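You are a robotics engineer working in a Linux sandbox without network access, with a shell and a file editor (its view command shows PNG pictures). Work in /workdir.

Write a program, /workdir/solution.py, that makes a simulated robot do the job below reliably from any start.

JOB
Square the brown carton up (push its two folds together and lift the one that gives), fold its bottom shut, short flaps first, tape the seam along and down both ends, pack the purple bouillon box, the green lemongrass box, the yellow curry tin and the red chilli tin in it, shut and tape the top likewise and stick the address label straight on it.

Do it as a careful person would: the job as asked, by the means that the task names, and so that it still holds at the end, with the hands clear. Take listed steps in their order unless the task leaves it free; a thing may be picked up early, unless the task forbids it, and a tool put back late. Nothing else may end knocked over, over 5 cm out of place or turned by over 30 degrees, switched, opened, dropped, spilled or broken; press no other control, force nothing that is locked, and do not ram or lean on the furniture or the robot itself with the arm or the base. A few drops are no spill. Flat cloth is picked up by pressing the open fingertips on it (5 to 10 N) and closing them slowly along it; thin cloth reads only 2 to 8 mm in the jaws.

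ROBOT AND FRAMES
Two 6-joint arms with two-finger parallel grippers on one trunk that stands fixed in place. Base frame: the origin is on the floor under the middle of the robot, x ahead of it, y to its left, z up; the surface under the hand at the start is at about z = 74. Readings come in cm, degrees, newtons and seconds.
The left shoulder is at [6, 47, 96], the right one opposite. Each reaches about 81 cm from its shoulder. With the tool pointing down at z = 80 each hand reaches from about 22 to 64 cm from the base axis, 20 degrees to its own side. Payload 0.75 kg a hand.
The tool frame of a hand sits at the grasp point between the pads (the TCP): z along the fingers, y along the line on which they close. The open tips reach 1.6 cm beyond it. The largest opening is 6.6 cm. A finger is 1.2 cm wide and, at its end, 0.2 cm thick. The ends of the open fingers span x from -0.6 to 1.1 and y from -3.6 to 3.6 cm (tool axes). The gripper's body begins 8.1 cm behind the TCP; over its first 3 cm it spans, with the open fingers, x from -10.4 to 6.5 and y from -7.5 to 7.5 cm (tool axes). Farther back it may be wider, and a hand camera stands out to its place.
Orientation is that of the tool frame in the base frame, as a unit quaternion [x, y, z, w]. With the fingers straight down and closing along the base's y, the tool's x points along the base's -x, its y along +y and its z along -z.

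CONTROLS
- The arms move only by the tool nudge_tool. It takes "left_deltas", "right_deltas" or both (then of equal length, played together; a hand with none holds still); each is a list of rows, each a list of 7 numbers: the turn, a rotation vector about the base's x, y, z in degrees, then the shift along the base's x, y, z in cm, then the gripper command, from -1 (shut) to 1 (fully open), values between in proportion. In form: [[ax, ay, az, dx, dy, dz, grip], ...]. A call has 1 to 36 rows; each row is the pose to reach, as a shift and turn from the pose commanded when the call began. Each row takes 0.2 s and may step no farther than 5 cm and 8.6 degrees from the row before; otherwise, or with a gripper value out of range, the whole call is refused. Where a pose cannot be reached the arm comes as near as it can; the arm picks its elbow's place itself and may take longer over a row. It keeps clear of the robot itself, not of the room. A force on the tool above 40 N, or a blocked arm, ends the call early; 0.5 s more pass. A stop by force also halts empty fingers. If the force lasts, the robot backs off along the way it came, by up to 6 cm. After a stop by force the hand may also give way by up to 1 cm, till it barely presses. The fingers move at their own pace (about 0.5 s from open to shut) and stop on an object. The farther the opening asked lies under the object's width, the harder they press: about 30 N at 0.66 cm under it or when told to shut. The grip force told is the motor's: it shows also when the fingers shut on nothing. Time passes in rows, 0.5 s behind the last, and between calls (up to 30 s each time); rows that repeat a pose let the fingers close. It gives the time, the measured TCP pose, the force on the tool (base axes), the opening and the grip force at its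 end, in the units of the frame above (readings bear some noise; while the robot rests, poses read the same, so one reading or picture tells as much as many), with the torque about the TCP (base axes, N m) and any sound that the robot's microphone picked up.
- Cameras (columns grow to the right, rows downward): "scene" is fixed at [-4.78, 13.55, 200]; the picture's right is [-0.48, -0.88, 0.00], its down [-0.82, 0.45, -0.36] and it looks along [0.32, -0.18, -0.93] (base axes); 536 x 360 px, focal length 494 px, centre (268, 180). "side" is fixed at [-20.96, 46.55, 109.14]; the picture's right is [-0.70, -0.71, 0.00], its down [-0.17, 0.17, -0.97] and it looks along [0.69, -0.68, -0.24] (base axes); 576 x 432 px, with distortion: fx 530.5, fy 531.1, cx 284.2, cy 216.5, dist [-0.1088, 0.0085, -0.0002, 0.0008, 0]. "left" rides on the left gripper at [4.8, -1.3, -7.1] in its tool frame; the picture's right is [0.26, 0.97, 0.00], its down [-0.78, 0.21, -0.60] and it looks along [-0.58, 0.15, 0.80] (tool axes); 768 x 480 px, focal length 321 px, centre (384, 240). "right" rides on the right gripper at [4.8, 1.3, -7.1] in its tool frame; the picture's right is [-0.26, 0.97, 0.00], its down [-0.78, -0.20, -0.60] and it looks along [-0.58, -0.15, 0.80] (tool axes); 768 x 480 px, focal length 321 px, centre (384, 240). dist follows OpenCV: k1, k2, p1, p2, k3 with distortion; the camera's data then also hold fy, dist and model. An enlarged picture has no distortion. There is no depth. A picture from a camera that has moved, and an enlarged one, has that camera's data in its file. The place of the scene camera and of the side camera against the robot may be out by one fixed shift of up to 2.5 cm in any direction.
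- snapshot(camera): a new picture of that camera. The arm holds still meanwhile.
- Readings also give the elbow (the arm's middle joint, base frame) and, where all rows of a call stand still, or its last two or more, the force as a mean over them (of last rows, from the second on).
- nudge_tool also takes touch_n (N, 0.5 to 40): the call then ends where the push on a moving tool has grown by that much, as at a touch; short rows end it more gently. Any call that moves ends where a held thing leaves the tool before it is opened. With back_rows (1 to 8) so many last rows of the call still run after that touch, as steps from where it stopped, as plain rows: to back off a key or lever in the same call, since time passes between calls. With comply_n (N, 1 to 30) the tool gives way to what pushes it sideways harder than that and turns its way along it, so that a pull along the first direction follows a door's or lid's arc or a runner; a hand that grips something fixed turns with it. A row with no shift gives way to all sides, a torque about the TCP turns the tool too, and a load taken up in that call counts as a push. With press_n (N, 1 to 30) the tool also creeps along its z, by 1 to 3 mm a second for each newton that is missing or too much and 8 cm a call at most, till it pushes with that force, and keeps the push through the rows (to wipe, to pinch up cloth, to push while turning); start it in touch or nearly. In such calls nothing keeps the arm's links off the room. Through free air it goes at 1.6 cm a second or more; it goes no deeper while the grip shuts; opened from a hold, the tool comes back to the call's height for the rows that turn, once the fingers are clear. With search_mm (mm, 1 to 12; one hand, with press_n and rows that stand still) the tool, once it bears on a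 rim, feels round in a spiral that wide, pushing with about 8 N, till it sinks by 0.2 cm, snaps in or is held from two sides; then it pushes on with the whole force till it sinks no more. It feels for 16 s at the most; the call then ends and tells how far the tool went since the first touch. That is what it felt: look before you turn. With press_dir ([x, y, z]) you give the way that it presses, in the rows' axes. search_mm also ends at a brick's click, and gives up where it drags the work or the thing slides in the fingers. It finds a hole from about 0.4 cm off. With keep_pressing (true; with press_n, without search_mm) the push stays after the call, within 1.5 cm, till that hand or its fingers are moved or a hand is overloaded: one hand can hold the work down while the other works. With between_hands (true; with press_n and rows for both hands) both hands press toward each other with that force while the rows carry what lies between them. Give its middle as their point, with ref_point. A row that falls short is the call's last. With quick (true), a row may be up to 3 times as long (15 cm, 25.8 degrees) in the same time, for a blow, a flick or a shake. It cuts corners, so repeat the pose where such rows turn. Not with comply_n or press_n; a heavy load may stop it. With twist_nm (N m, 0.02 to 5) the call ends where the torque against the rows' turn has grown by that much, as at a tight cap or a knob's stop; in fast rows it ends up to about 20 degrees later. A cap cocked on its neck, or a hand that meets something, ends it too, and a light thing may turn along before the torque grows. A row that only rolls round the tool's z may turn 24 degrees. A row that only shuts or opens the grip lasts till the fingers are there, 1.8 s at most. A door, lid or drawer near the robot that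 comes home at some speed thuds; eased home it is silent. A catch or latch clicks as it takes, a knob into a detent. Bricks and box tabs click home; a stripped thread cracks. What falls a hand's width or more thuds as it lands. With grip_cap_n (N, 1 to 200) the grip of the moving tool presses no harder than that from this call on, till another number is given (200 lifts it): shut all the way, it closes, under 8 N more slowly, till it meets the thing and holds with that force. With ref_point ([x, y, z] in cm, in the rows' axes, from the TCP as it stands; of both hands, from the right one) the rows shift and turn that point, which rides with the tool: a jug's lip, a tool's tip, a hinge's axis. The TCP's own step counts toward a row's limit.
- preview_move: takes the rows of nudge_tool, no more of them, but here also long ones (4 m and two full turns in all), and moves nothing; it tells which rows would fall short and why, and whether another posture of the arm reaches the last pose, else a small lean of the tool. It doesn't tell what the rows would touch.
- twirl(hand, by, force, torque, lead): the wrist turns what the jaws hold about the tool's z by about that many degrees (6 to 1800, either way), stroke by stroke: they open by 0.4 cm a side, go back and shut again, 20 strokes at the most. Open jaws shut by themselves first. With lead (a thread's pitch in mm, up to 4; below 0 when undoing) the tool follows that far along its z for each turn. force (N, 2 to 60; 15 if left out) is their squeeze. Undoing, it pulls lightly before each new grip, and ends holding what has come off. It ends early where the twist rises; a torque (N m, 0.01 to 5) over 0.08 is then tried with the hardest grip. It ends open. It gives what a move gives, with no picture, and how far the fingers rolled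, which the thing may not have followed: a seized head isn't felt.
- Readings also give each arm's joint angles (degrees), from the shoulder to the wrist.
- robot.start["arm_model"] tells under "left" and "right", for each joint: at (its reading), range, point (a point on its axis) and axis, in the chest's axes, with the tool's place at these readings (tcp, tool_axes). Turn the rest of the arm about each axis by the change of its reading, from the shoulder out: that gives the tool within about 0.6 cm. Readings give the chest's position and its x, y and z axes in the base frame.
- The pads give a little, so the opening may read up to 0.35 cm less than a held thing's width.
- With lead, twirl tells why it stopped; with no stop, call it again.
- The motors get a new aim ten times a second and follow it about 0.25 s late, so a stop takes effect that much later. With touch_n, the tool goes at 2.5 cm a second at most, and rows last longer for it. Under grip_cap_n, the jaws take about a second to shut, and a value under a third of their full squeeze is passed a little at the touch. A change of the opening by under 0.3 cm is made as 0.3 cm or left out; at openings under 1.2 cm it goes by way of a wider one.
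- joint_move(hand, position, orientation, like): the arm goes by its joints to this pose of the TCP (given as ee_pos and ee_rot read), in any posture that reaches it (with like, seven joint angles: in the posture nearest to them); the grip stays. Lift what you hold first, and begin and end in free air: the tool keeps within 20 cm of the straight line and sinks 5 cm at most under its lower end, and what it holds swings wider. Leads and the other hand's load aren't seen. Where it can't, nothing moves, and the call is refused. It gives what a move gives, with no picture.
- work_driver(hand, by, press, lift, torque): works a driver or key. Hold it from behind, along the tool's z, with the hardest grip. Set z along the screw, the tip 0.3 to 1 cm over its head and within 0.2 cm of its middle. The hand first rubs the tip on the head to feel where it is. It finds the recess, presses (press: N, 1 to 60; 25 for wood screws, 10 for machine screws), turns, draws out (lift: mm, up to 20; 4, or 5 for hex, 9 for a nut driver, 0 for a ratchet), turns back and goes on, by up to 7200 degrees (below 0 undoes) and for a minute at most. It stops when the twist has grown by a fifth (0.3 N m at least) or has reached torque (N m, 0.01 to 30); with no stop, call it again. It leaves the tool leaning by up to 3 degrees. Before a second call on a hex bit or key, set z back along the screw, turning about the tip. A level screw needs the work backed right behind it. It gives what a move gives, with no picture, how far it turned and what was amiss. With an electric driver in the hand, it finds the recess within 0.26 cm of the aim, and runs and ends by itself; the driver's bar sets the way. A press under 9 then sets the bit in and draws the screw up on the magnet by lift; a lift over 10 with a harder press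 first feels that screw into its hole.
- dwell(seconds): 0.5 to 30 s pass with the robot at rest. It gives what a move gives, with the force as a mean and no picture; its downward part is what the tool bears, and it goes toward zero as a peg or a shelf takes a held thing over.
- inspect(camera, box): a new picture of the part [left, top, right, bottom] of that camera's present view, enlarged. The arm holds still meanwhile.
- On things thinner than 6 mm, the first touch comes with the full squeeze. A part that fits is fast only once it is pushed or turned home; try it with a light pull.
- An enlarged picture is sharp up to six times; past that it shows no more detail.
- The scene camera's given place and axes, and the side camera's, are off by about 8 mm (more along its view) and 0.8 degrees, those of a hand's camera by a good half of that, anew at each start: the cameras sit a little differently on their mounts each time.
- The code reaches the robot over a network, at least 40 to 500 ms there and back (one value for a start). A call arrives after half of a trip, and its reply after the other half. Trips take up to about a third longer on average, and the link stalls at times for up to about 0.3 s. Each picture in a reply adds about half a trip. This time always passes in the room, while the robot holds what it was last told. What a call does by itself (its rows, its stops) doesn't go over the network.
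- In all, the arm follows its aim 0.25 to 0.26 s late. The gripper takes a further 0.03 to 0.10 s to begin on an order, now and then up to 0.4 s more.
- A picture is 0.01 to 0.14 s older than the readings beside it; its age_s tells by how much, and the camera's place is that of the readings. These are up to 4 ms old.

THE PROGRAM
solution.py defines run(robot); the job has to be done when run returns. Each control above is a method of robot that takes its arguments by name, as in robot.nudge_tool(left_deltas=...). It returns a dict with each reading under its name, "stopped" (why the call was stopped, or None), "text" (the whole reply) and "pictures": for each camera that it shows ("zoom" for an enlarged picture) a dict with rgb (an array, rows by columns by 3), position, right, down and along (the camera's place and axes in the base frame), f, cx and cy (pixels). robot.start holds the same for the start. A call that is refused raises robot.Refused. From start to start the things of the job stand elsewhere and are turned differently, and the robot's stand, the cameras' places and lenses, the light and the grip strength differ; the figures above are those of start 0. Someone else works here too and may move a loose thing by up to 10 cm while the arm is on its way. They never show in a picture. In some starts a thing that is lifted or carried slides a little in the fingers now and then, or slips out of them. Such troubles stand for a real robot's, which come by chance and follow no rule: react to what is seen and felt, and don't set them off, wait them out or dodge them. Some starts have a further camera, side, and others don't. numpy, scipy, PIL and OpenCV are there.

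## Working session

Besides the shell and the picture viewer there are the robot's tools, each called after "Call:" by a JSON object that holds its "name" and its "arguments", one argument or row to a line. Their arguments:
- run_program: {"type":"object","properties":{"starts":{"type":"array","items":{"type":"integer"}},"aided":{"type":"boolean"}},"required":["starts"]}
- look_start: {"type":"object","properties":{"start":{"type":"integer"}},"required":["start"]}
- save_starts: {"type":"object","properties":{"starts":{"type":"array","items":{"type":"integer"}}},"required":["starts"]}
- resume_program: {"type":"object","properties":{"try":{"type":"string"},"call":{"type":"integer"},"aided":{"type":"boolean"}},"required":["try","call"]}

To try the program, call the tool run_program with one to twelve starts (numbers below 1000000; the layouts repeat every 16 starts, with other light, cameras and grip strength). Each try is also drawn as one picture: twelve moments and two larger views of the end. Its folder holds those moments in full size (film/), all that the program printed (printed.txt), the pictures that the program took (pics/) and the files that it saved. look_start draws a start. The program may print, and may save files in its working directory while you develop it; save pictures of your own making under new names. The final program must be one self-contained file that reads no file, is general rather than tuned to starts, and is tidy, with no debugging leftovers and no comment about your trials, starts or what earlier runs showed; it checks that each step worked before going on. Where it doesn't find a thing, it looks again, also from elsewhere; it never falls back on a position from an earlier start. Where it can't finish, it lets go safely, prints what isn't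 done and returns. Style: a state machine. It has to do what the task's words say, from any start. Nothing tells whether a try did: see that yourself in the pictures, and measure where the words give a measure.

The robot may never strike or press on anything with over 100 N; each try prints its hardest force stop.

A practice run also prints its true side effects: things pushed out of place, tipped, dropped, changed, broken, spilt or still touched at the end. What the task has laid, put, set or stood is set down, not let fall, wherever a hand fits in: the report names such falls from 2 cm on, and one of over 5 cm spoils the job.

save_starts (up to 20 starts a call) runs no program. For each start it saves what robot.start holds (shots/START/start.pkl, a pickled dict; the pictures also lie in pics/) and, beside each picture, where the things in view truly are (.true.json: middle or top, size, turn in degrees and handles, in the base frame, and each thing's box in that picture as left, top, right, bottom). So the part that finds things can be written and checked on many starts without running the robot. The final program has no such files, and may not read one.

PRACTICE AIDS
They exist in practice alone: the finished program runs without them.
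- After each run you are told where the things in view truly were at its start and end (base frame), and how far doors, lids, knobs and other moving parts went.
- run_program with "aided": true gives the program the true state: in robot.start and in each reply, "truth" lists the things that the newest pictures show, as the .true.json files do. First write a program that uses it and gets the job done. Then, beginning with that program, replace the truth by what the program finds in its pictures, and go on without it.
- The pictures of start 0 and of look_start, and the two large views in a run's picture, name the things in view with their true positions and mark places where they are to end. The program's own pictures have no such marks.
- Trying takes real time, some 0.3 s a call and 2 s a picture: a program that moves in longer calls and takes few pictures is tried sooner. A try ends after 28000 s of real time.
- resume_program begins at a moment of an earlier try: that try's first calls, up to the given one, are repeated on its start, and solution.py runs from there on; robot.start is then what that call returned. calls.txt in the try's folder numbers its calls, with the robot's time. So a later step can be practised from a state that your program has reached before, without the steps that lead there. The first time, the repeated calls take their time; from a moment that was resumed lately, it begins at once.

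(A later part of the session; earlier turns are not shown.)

View /workdir/tmp/m.png

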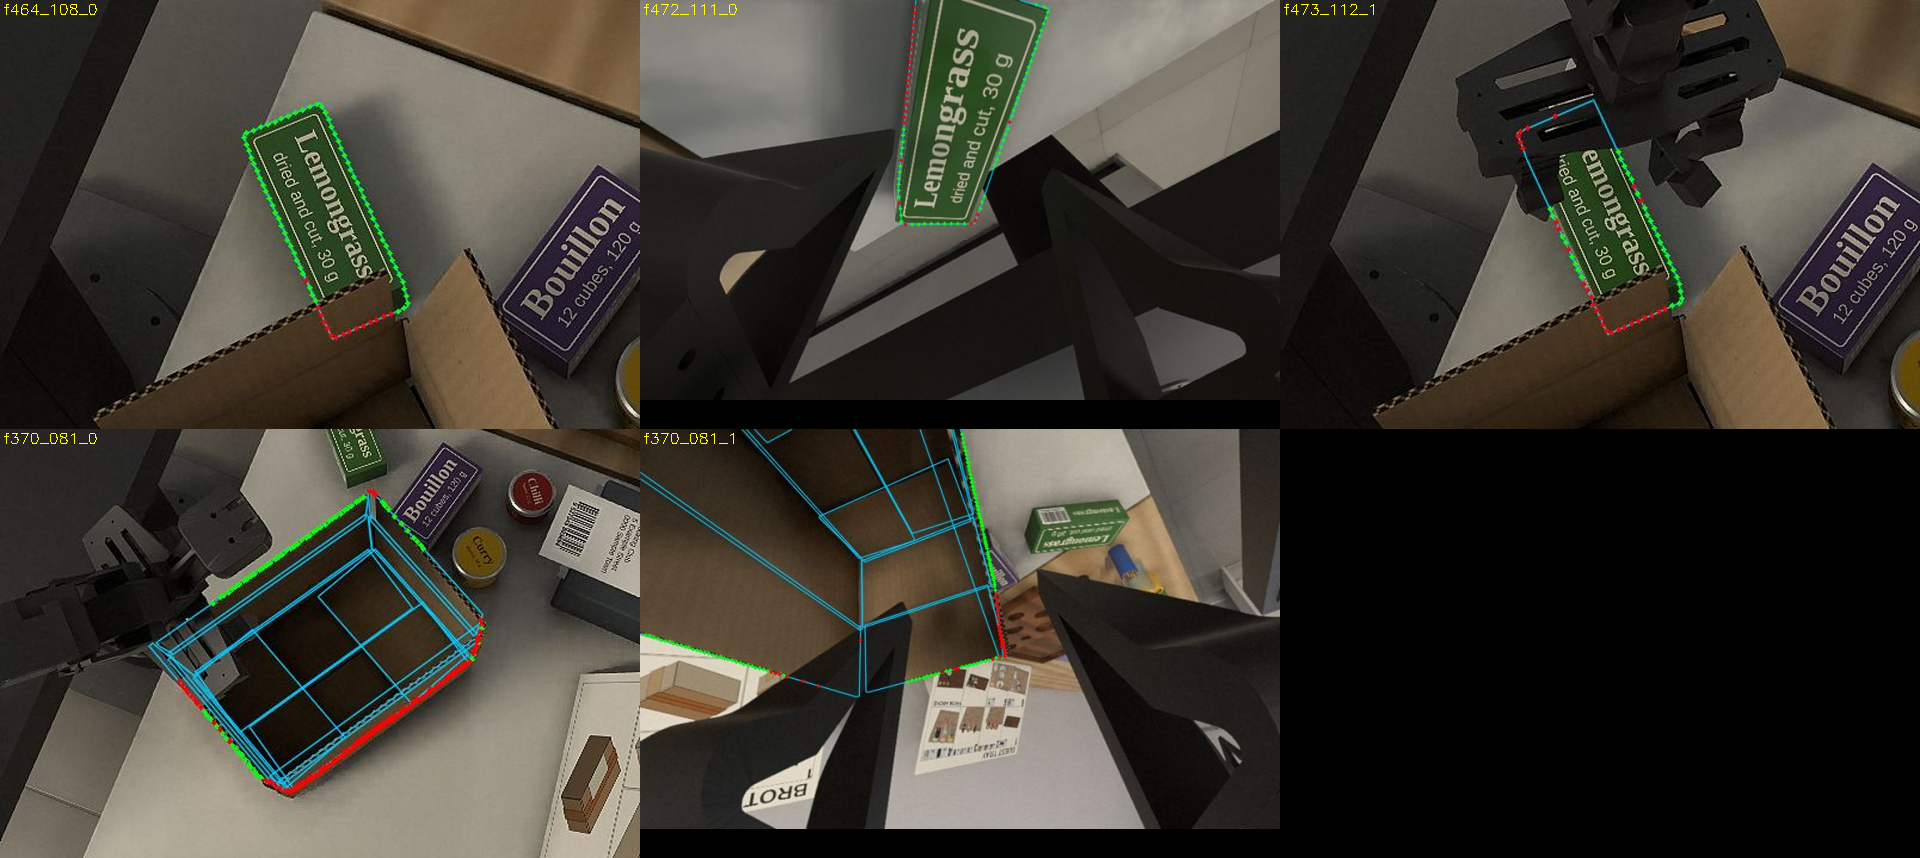

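```bash
cd /workdir; ls; ls runs | tail -30; wc -l src/*.py; cat src/p5_bench.py
```

```text
__pycache__
base.py
build.py
devhook.py
dry.py
ed.py
eyes.py
flip.py
layout.py
lg.py
lib.py
mont.py
pics
pnp.py
runs
shots
solution.py
src
start0
steps.py
tl.sh
tmp
tw.sh
xl.sh
139_start108
139_start109
139_start110
139_start111
139_start112
139_start113
139_start114
139_start115
139_start116
139_start117
139_start118
139_start119
140_start107
140_start116
140_start119
140_start61
140_start79
140_start89
141_start120
141_start121
141_start122
141_start123
141_start124
141_start125
141_start126
141_start127
141_start128
141_start129
141_start130
141_start131
   165 src/p1_geometry.py
   340 src/p2_arms.py
   276 src/p3_vision.py
   256 src/p4_things.py
   244 src/p5_bench.py
   957 src/p6_job.py
  2238 total


# ----------------------------------------------------------------- the bench

class Bench:
    """What is known of the table: finds the things and moves the goods about."""

    def __init__(self, robot):
        self.hands = Hands(robot)
        self.eyes = Eyes(self.hands)
        self.left, self.right = self.hands.arms
        self.goods, self.flat, self.gun, self.label = new_things()
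        self.packed, self.failed, self.box = [], [], None
        self.edge, self.border, self.work = None, None, None
        self.put_back, self.leeway = None, 0.35

    @property
    def loose(self):
        return [good for good in self.goods if good not in self.packed]

    def note(self, thing):
        self.hands.obstacles[thing.name] = thing.blocks()

    def park(self, *arms):
        for arm in arms:
            if np.abs(arm.reading - PARKED).max() > 5:
                arm.travel(PARKED + arm.offset)

    def peek(self, arm, target, sides):
        """A hand camera's picture of a point, from one of the offsets in sides."""
        poses = [arm.look_pose(target + side, target, heading(a) + Z / 5) for side in sides for a in range(0, 360, 30)]
        poses = [T for T in poses if self.hands.allows(arm, [T], room=3)]
        if not poses:
            raise Trouble('no place to look from')
        arm.goto([arm.choose(poses, lambda T: [T])])
        return self.eyes.hand(arm)

    def views(self, region, arms):
        """Pictures of a region: from the scene camera, again with the free arms out of its way, then from their cameras."""
        yield self.eyes.scene()
        self.park(*arms)
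        yield self.eyes.scene()
        x0, x1, y0, y1 = region
        for y in np.interp((0.5, 0.2, 0.8), (0, 1), (y0, y1)):
            target = V((x0 + x1) / 2, y, TABLE)
            arm = min(arms, key=lambda arm: norm(arm.shoulder - target))
            yield self.peek(arm, target, [unit((arm.shoulder - target) * (1, 1, 0)) * d + Z * 38 for d in (10, 18, 26)])
            self.park(arm)

    def confirm(self, thing, view, place):
        """Measure a thing that a picture suggests at a place."""
        if place is None:
            return False
        close = view if view.arm else self.eyes.scene(at(thing.posed(place), thing.solids))
        if thing.fit([close], place, 1.0):
            self.note(thing)
            return True
        return False

    def locate(self, things, arms):
        missing = list(things)
        for view in self.views(np.array([t.region for t in things]).mean(0), arms):
            missing = [t for t in missing if not self.confirm(t, view, t.seek(view))]
            if not missing:
                return
        raise Trouble('did not find the ' + ' and the '.join(t.name for t in missing))

    def sight(self, thing, arm):
        """A last look with the hand that is about to take a thing. A box that was shifted along its length
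        still matches at its sides, so more of its rim must be found."""
        views, how = [self.eyes.hand(arm)], (thing.place, 0.6, 10, 0.13 * (thing in self.goods and not thing.round))
        if not (thing.fit(views, *how) or thing.fit(views + [self.eyes.scene(thing.points)], *how)):
            raise Trouble(f'the {thing.name} is not where it was')
        self.note(thing)

    def see_box(self, *arms, needed=True):
        """Fit the carton to the scene camera's picture and to those of the given hands; gives the pictures."""
        views = [self.eyes.scene(self.box.points)] + [self.eyes.hand(arm) for arm in arms]
        found = self.box.fit(views, 0.68 if needed else 0.58)
        if needed and not (found or self.box.fit([self.eyes.scene()] + views, 0.55, wide=True)):
            raise Trouble('the carton does not look as it should')
        self.note(self.box)
        return views

    # Moving the goods

    def grasps(self, good, arm, place, kinds, blocks=None):
        """The grasps (tool poses in the thing's frame) by which an arm can take a good at a place, but none that has failed twice."""
        for kind in kinds:
            for side in good.sides(20):
                K = good.grasp(side, *kind)
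                T = on_table(*place) @ K
                if sum(a is arm and (gap(T, F) < (1.5, 30)).all() for a, F in self.failed) < 2 and self.can_hold(good, arm, T, blocks):
                    yield K

    def can_hold(self, good, arm, T, blocks=None):
        return self.hands.allows(arm, [shifted(T, Z * 6), T], blocks or self.hands.blocks([good.name]), good.width + 1.7, self.leeway)

    def packing_grasps(self, good, place, blocks=None):
        return self.grasps(good, self.right, place, [(30, 0), (18, 0)] if good.round else [(8, 0.7), (0, 2), (14, 0)], blocks)

    def moving_grasps(self, good, arm, place, blocks=None):
        kinds = [(15, 0), (30, 0), (-15, 0), (-28, 0)] if good.round else [(0, 0), (15, 0), (0, 2), (28, 1), (-15, 0), (0, 0, 14), (0, 0, -14)]
        return self.grasps(good, arm, place, kinds, blocks)

    def packable(self, good, place, blocks=None):
        return next(self.packing_grasps(good, place, blocks), None) is not None

    def later_blocks(self):
        """What will stand on the table, apart from the goods, while the carton is packed."""
        box = self.box
        if not (box and box.upright):
            box = Box(self.work + Y, 90, True)
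            box.flaps[[FRONT, BACK]] = -28
        return box.blocks() + self.gun.blocks() + self.label.blocks()

    def gettable(self, good, place):
        blocks = self.later_blocks()
        return self.packable(good, place, blocks) or next(self.moving_grasps(good, self.left, place, blocks), None) is not None

    def free_places(self, good, keep_clear):
        """Places on the table with room for a good, the nearest first."""
        blocks, places = self.hands.blocks([good.name]), []
        for x in np.arange(self.edge + 2.5, 60, 1.5):
            for y in np.arange(-30, 22, 1.5):
                for yaw in [0] if good.round else range(0, 180, 15):
                    hull = at(on_table(x, y, yaw), good.hull[good.hull[:, 2] == 0] + Z)
                    if hull[:, 0].min() > self.edge - 0.5 and hull[:, 0].max() < 62 and hull[:, 1].max() < self.border:
                        room = min(distance(blocks, hull).min(), distance(keep_clear, hull).min() + 1.2)
                        if room > 1.5:
                            places.append((norm(good.place[:2] - (x, y)) - 2.5 * min(room, 4), x, y, yaw))
        return [V(*place[1:]) for place in sorted(places)]

    def plan_move(self, good, keep_clear, suits):
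        """Arm, grasp and goal for moving a good to a place that suits, or None."""
        grasps = [(arm, K) for arm in self.hands.arms for K in self.moving_grasps(good, arm, good.place)]
        places = self.free_places(good, keep_clear) if grasps else []
        for spare, place in [(spare, place) for spare in (0.7, 0.2) for place in places]:
            if all(suits(place + spare * d) for d in (Y, X, -Y, -X, 0)):
                for arm, K in grasps:
                    for yaw in sorted(good.sides(40), key=lambda yaw: abs(wrap(place[2] + yaw - good.place[2]))):
                        if self.can_hold(good, arm, on_table(*place + (0, 0, yaw)) @ K):
                            return arm, K, place + (0, 0, yaw)
        return None

    def take(self, good, arm, K):
        other = self.left if arm is self.right else self.right
        self.park(other)
        arm.grip(min(OPEN, good.width + 1.7), hold=0)
        arm.goto([shifted(good.pose @ K, Z * 6), good.pose @ K])
        arm.move(shifted(good.pose @ K, Z * 4.5))
        self.sight(good, arm)
        T = good.pose @ K
        arm.move(shifted(T, Z * 4))
        arm.settle(shifted(T, Z * 4))
        self.failed.append((arm, T))
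        for z in (1.3, 0):
            lag = arm.lag[2]
            arm.shift(Z * (T[2, 3] + z - arm.pose[2, 3]), cm=1.0, loaded=True)
            if arm.lag[2] < min(lag, 0) - 0.75 and arm.pose[2, 3] - T[2, 3] > 1:
                raise Trouble(f'the hand has met something over the {good.name}')
        arm.grip(0, hold=3, grip_cap_n=22 if good.round else 12)
        if abs(arm.width - good.width) > 0.8:
            raise Trouble(f'missed the {good.name}')
        self.failed.clear()
        K = inv(good.pose) @ arm.pose
        arm.held, origin = at(inv(K), good.hull), good.place
        self.put_back = lambda: self.set_down(good, arm, K, origin)
        del self.hands.obstacles[good.name]
        arm.shift(Z * 6, cm=2, carrying=True)

    def check_grip(self, good, arm):
        if abs(arm.width - good.width) > 0.8:
            self.put_back = None
            raise Trouble(f'lost the {good.name}')

    def release(self, good, arm):
        self.put_back, arm.held = None, np.zeros((0, 3))
        arm.grip(min(OPEN, good.width + 0.8), grip_cap_n=200)

    def set_down(self, good, arm, K, place):
        self.check_grip(good, arm)
        T = on_table(*place) @ K
        arm.goto([shifted(T, Z * 6), T])
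        self.check_grip(good, arm)
        arm.move([shifted(T, Z * 1.5), shifted(T, Z * 0.7), T], cm=1.5, loaded=True, carrying=True)
        self.release(good, arm)
        good.place = place
        self.note(good)
        arm.shift(Z * 7, loaded=True)

    def move_good(self, good, arm, K, place):
        self.take(good, arm, K)
        self.set_down(good, arm, K, place)
        self.park(arm)

    def move_aside(self, good, keep_clear):
        """Take a good out of the way, to a place from which it can be packed later."""
        later = self.later_blocks() + self.hands.blocks([good.name, 'carton'])
        plan = good is self.loose[0] and self.plan_move(good, keep_clear, lambda place: self.packable(good, place, later))
        plan = plan or self.plan_move(good, keep_clear, lambda place: self.gettable(good, place))
        if plan:
            self.move_good(good, *plan)
        return bool(plan)

    def bring_in_reach(self, good):
        """Move a good to where the right hand can take it, or else one that blocks this: aside, or first into that hand's reach.
        Failing that, slide the carton away from it."""
        keep_clear = self.box.blocks()
        hand_over = lambda good: self.plan_move(good, keep_clear, lambda place: self.packable(good, place))
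        for blockers in (group for n in range(4) for group in combinations(self.loose[1:], n)):
            for other in blockers:
                del self.hands.obstacles[other.name]
            plan = hand_over(good)
            for other in blockers:
                self.note(other)
            if not plan:
                continue
            if not blockers:
                return self.move_good(good, *plan)
            wanted = [block(on_table(*place), (-7.5, 7.5), (-6, 6), (0, 5)) for place in (plan[2], good.place)]
            if any(self.move_aside(other, keep_clear + wanted) for other in blockers):
                return None
            for other in blockers:
                plan = not self.packable(other, other.place) and hand_over(other)
                if plan:
                    return self.move_good(other, *plan)
        goal = self.box_place_away_from(good)
        if norm(goal[:2] - self.box.state[:2]) > 2.5:
            return self.slide_box(goal)
        self.no_plan(f'no way to get at the {good.name}')

    def box_place_away_from(self, good):
        others, now = self.hands.blocks(['carton']), self.box.state[:3]
        foot = lambda place: at(on_table(*place), grid((-11.5, 11.5), (-8, 8), (1, 1), (9, 7, 1)))
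        way = lambda place: np.vstack([foot(now + (place - now) * t) for t in (0.5, 1)])
        places = [self.work + (x, y, a) for x in range(-4, 7, 2) for y in range(-10, 1, 2) for a in (-20, -10, 0, 10)]
        free = [place for place in places if foot(place)[:, 0].min() > self.edge - 1 and distance(others, way(place)).min() > 1]
        return max([now] + free, key=lambda place: min(distance(good.blocks(), foot(place)).min(), 10) - norm(place - now) / 20)

    def no_plan(self, why):
        """Give up for now; the next attempt makes do with less room round the hand."""
        self.leeway = max(0.0, self.leeway - 0.2)
        raise Trouble(why)
```

```bash
cd /workdir; cat src/p4_things.py
```

```text
# -------------------------------------------------------------------- things

BOARD, FLAP = 0.35, 7.55
FRONT, RIGHT, BACK, LEFT = range(4)
HALVES = 11, 7.5, 11, 7.5
CUBE = grid((0, 1), (0, 1), (0, 1))
ROLLER, HANDLE = V(14.15, -5.05, 0), V(-4.8, -1.8, 0)
GUN_LEVEL = 2.9


def carton_solids(square, upper, lower):
    """Walls and flaps in the front wall's frame: x along it, y from the upper flaps to the lower ones, z inward.
    square is the angle between the walls; a flap's angle is 0 when open and 90 when shut."""
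    across, corner, out = V(cosd(square), 0, sind(square)), V(-11, 0, BOARD / 2), []
    for k, (d, length) in enumerate(((X, 22), (across, 15), (-X, 22), (-across, 15))):
        outward, half = V(d[2], 0, -d[0]), (5.1, 4.72)[k % 2]
        out.append(corner - Y * half + CUBE @ np.array([d * length, Y * 2 * half, outward * BOARD]))
        for end, a in ((-Y, upper[k]), (Y, lower[k])):
            along, face = end * cosd(a) - outward * sind(a), outward * cosd(a) + end * sind(a)
            hinge = corner + end * half + (outward - face) * BOARD / 2 + d * BOARD
            out.append(hinge + CUBE @ np.array([d * (length - 2 * BOARD), along * FLAP, face * BOARD]))
        corner = corner + d * length
    return np.array(out)


def alike(*solids):
    """The solids with equally many corners."""
    return np.array([np.resize(S, (max(map(len, solids)), 3)) for S in solids])


FLAT_CARTON = carton_solids(2, [0] * 4, [0] * 4) + Z * BOARD / 2
GUN_RED = alike(drum(3.7, 0.9, 3.7, (2.4, 2.6)), grid((-15.3, -2.4), (-2.85, -0.75), (-1.5, 1.5)))
RED_BESIDE_PLATE = GUN_RED.clip([[(-99, 2.2, -9)], [(-99, -9, -9)]], [[(99, 9, 9)], [(-3.8, 9, 9)]]) * (1, 1, -1)
GUN_TAPE = alike(drum(3.7, 0.9, 5.42, (-2.4, 2.4)), drum(*ROLLER[:2], 1.25, (-2.4, 2.4)))


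class Thing:
    """Something rigid that lies on the table. place is its x, y and yaw, once it has been seen.
    extents are the blocks that it takes up; region and yaws tell where it is sought; least is the share of its rim that must show."""

    def __init__(self, name, colour, solids, extents, region, yaws, around=None, least=0.55):
        self.name, self.colour, self.solids, self.extents, self.least = name, colour, solids, extents, least
        self.region, self.yaws, self.around, self.place, self.level = region, yaws, around, None, 0.0

    def posed(self, place):
        return shifted(on_table(*place), Z * self.level)

    @property
    def pose(self):
        return self.posed(self.place)

    @property
    def points(self):
        return at(self.pose, self.solids).reshape(-1, 3)

    def blocks(self, place=None):
        return [block(self.posed(self.place if place is None else place), *extent) for extent in self.extents]

    def fit(self, views, place, spread=0.8, reach=12, more=0.0):
        """Refine a place; tells whether the thing is there, with that much more of its rim than the least."""
        spread = spread, spread, 5 * spread if len(self.yaws) > 1 else 1e-3
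        fit = Fit(views, self.colour, lambda x: at(self.posed(x), self.solids), place, spread, reach)
        found = fit.share > self.least + more and fit.count > 14 and np.trace(fit.cov[:2, :2]) < 0.06
        if found:
            self.place = fit.x
        return found

    def match(self, view, region=None):
        """The best contrast in a picture, and its x, y and yaw."""
        top = TABLE + self.level + self.solids[0][:, 2].max() - 0.3
        return search(view, self.colour, self.solids, top, region or self.region, self.yaws, self.around)

    def seek(self, view, region=None):
        """The likeliest place in a picture, or None."""
        score, *place = self.match(view, region)
        return V(*place) if score > 0.3 else None


class Gun(Thing):
    """The tape gun at rest. roll is its turn about its handle: 0 with its hub up, as it is picked up for use,
    180 with its plate up, and -90 when it stands on the tape and the end of the handle."""

    def __init__(self, roll, region, yaws):
        red, least, rise, level = {0: (GUN_RED, 0.55, 0, GUN_LEVEL), 180: (RED_BESIDE_PLATE, 0.4, 0, GUN_LEVEL),
                                   -90: (GUN_RED[1:], 0.3, 21.5, 4.9)}[roll]
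        self.roll, self.standing, self.rest = roll, rise > 0, pose(turn(Y, -rise) @ turn(X, roll), Z * level)
        extents = ((-15.4, -2), (-3, -0.6), (-1.7, 1.7)), ((-1.8, 9.2), (-4.6, 6.4), (-3, 3.1), 5.5), ((-3, 15.4), (-6.3, -1), (-3, 2.6))
        super().__init__('tape gun', 'red', at(self.rest, red), extents, region, yaws, least=least)

    def blocks(self):
        return [block(self.pose @ self.rest, *extent) for extent in self.extents]

    def seek(self, view):
        """Of a standing gun only the sloping handle is sure to show red; the roll of tape tells which way round it is."""
        place = super().seek(view)
        if place is None or not self.standing:
            return place
        middle = pose(p=self.solids[0].mean(0) * (1, 1, 0))
        about = lambda place, x, y, yaw: place_of(on_table(*place) @ middle @ pose(turn(Z, yaw), (x, y, 0)) @ inv(middle))
        place = likeliest([view], 'tape', lambda x: at(self.posed(x) @ self.rest, GUN_TAPE), [place, about(place, 0, 0, 180)])
        near = product(range(-3, 4), range(-3, 4), range(-20, 21, 5))
        return likeliest([view], 'red', lambda x: at(self.posed(x), self.solids), [about(place, *d) for d in near])


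class Good(Thing):
    """One of the things to pack; row is its side of the carton."""

    def __init__(self, name, colour, size, row):
        length, self.width, self.height = size
        self.row, self.round, r = row, length == self.width, self.width / 2
        extent = (-length / 2, length / 2), (-r, r), (0, self.height)
        if self.round:
            solids = alike(drum(0, 0, r - 0.3, (self.height - 0.05, self.height)), drum(0, 0, r - 0.12, (0, self.height - 0.9)))
            self.hull = drum(0, 0, r, extent[2])
        else:
            solids, self.hull = alike(grid(*extent)), grid(*extent, 4)
        super().__init__(name, colour, solids, [extent + (r * self.round,)], (18, 68, -34, 36), [0] if self.round else range(0, 180, 6))

    def grasp(self, side, lean, off=0.0, roll=0.0):
        """Tool pose in the thing's frame; the hand leans toward the given side, where its camera is, and rolls across it."""
        return pose(turn(Z, side)) @ tip_pose(turn(X, roll) @ aim(tilt(-X, lean), X), V(off, roll / 70, self.height - 2.5 + abs(roll) / 25))

    def sides(self, step):
        return range(0, 360, step if self.round else 180)


def new_things():
    """The goods in the order of packing, the flat carton, the tape gun and the label on its feeder."""
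    goods = [Good('purple bouillon box', 'purple', (9.8, 5.0, 3.2), 1), Good('green lemongrass box', 'green', (11.0, 4.4, 3.4), -1),
             Good('yellow curry tin', 'yellow', (5.2, 5.2, 3.8), 1), Good('red chilli tin', 'red', (4.6, 4.6, 3.6), -1)]
    flat = Thing('carton', 'card', FLAT_CARTON, [((-11.4, 26.4), (-12.7, 12.7), (0, 1.4))], (22, 62, -36, 10), range(-150, -28, 4))
    gun = Gun(0, (26, 72, -68, -20), range(-80, 81, 4))
    paper, feeder = ((-5.7, 5.7), (-3.8, 3.8), (7.48, 7.52)), ((-3.4, 8.5), (-6, 6), (0, 7.5))
    overhang = (-6, 0), (-4.1, 4.1), (5.4, 7.8)
    label = Thing('address label', 'paper', alike(grid(*paper)), [overhang, feeder], (42, 70, -4, 32), range(-50, 51, 4), [grid(*feeder)])
    return goods, flat, gun, label


class Box:
    """The erected carton, which stands on its open flaps or, once upright, on its taped bottom.
    state holds its x, y and yaw, the angle between its walls and the angles of its upper and lower flaps.
    known names the upper flaps whose angle is certain: the short ones while untouched, and all once they are shut.
    Its frame lies on the table under its middle, with x along the seam to the right and y to the back."""

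    def __init__(self, place, square, upright):
        self.name, self.upright, self.level = 'carton', upright, 5.25 if upright else 12.6
        self.state = np.r_[place, square, [0] * 4, [90 * upright] * 4].astype(float)
        self.top, self.known = self.level + 5.1 + BOARD, {LEFT, RIGHT}

    @property
    def pose(self):
        return on_table(*self.state[:3])

    @property
    def flaps(self):
        return self.state[4:8]

    def solids(self, state):
        T = on_table(*state[:3]) @ pose(np.column_stack([X, -Z, Y]), Z * self.level - 7.5 * heading(state[3]) - Y * BOARD / 2)
        return at(T, carton_solids(state[3], state[4:8], state[8:]))

    @property
    def points(self):
        return self.solids(self.state).reshape(-1, 3)

    def blocks(self):
        """The space within the walls, up to the highest flap, and the upper flaps."""
        x = 11 + BOARD + 7.5 * abs(cosd(self.state[3]))
        return [block(self.pose, (-x, x), (-7.5 - BOARD, 7.5 + BOARD), (0, self.points[:, 2].max() - TABLE))] + [
            block(self.hinge(k) @ pose(turn(X, -self.flaps[k])), (-half, half), (-BOARD, 3 * (self.flaps[k] < 10)), (0, FLAP))
            for k, half in enumerate(HALVES)]

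    def room_inside(self, points):
        """Clearance from the inner faces of the upper flaps and, with a margin as the hand could land on their rim, of the walls."""
        walls = [block(self.hinge(k), (-half, half), (-9, 0), (-10, 0)) for k, half in enumerate(HALVES)]
        flaps = [block(self.hinge(k) @ pose(turn(X, -self.flaps[k])), (-half, half), (-9, 0), (0, FLAP)) for k, half in enumerate(HALVES)]
        return min(distance(walls, points).min() - 0.6, distance(flaps, points).min())

    def hinge(self, k):
        """Frame in the middle of an upper flap's crease: y inward, z up."""
        across = heading(self.state[3])
        middle, inward = ((-7.5 * across, Y), (11 * X, np.cross(Z, across)), (7.5 * across, -Y), (-11 * X, np.cross(across, Z)))[k]
        return self.pose @ pose(np.column_stack([np.cross(inward, Z), inward, Z]), middle + Z * (self.level + (5.1, 4.72)[k % 2]))

    def short_flap_angle(self, k, views):
        """The angle at which a short flap's free edge lies on the sharpest change from card to something else."""
        def contrast(view, card, a):
            edge = at(self.hinge(k), [on_flap(a, FLAP, -BOARD / 2, x) for x in range(-6, 7)])
            uv = view.pixel(edge)
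            d = unit(uv[-1] - uv[0])[::-1] * (1, -1) * 0.55 * view.f / view.local(edge)[:, 2:]
            d *= np.sign(d[6] @ (view.pixel(self.hinge(k)[:3, 3]) - uv[6]))
            free = ((uv > 20) & (uv < view.size - 20)).all(1) & (sample(view.dark, uv + d) + sample(view.dark, uv - d) < 1.2)
            if free.sum() < 4:
                return 0.05
            uv, d = uv[free], d[free]
            on_card = np.minimum(sample(card, uv + d), sample(card, uv + 2 * d)) > 0.4
            steps = [np.median((sample(x, uv + d) - sample(x, uv - d)) * on_card) for x in (np.log(view.light), view.chroma)]
            return np.abs(steps).sum() * on_card.mean() ** 2
        cards = [view.tint('card') * (view.chroma < 0.8) for view in views]
        return max(range(-10, 108, 3), key=lambda a: sum(np.sqrt(contrast(*x, a)) for x in zip(views, cards)) * (1.1 if a > 82 else 1))

    def fit(self, views, least, wide=False):
        """Refine the state by the carton's silhouette, of which at least that share must be found; wide looks far around and is more lenient."""
        state = self.state.copy()
        vary = lambda i, values: likeliest(views, 'card', self.solids, [state + np.eye(12)[i] * (x - state[i]) for x in values])
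        for span in (12, 6, 3) if wide else ():
            for i, scale in ((0, 1), (1, 1), (2, 5), (0, 1), (1, 1), (2, 5)):
                state = vary(i, state[i] + scale * np.linspace(-span, span, 13))
        free = np.array([k not in self.known for k in range(-4, 8)])
        spread = np.r_[1, 1, 4, 2.5, [6] * 4, [0.5 if self.upright else 5] * 4]
        fit = Fit(views, 'card', self.solids, state, np.where(free, spread, 0.01), 24, 4.0 if wide else 3.0)
        found = fit.share > least and fit.count > 50
        if found:
            self.state = fit.x
        return found


def on_flap(a, r, off=0.0, x=0.0):
    """In a hinge's frame: the point r from the crease and off above the outer face of a flap at the angle a."""
    return V(x, r * sind(a) - (BOARD + off) * cosd(a), r * cosd(a) + (BOARD + off) * sind(a))


def flap_pinch(a, camera, lean=0.0, r=5.3, x=0.0):
    """Tool pose round a flap, with the camera toward x (1) or -x (-1) and the hand leaning that way."""
    return tip_pose(turn(X, -a) @ aim(tilt(-camera * X, lean), camera * X), on_flap(a, r, -BOARD / 2, x))


def fingertip(p, camera, out, lean=0.0, width=OPEN):
    """Tool pose with the inner fingertip at p, the hand tilted out over the wall."""
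    R = aim(tilt(Y, out) * cosd(lean) - camera * X * sind(lean), camera * X)
    return tip_pose(R, p, np.sign(R[1, 1]) * (width / 2 + 0.1))


def give(a, most):
    """How far arm and carton yield while a flap is pushed through the angle a."""
    return Y * most * np.clip(a / 25, 0, 1) * max(0, cosd(a)) * (1 + a / 150)


def tuck(camera, first, out):
    """Rows of angle, tool pose and opening that push a short flap round and squeeze it to its wall."""
    rows = []
    for a in np.r_[np.arange(first, 90, 7.5), np.linspace(90, 161, 10)]:
        p = on_flap(a, np.interp(a, (90, 161), (5.6, 4.7)), 0.1, -1.5 * camera) + give(a, 1.0)
        t = np.interp(a, (0, 80, 161), (out, 22, 17))
        width = OPEN if a < 100 else min(OPEN, (p[1] + 0.3) / cosd(t))
        rows.append((a, fingertip(p, camera, t, np.interp(a, (50, 100), (0, 12)), width), width))
    return rows


def gun_pose(x, z, lean):
    """The hanging gun in the frame of the carton's top: its roller at x and z, its handle leaning to the left."""
    along = tilt(X, lean)
    R = np.column_stack([along, np.cross(-Y, along), -Y])
    return pose(R, V(x, 0, z) - R @ ROLLER)
```

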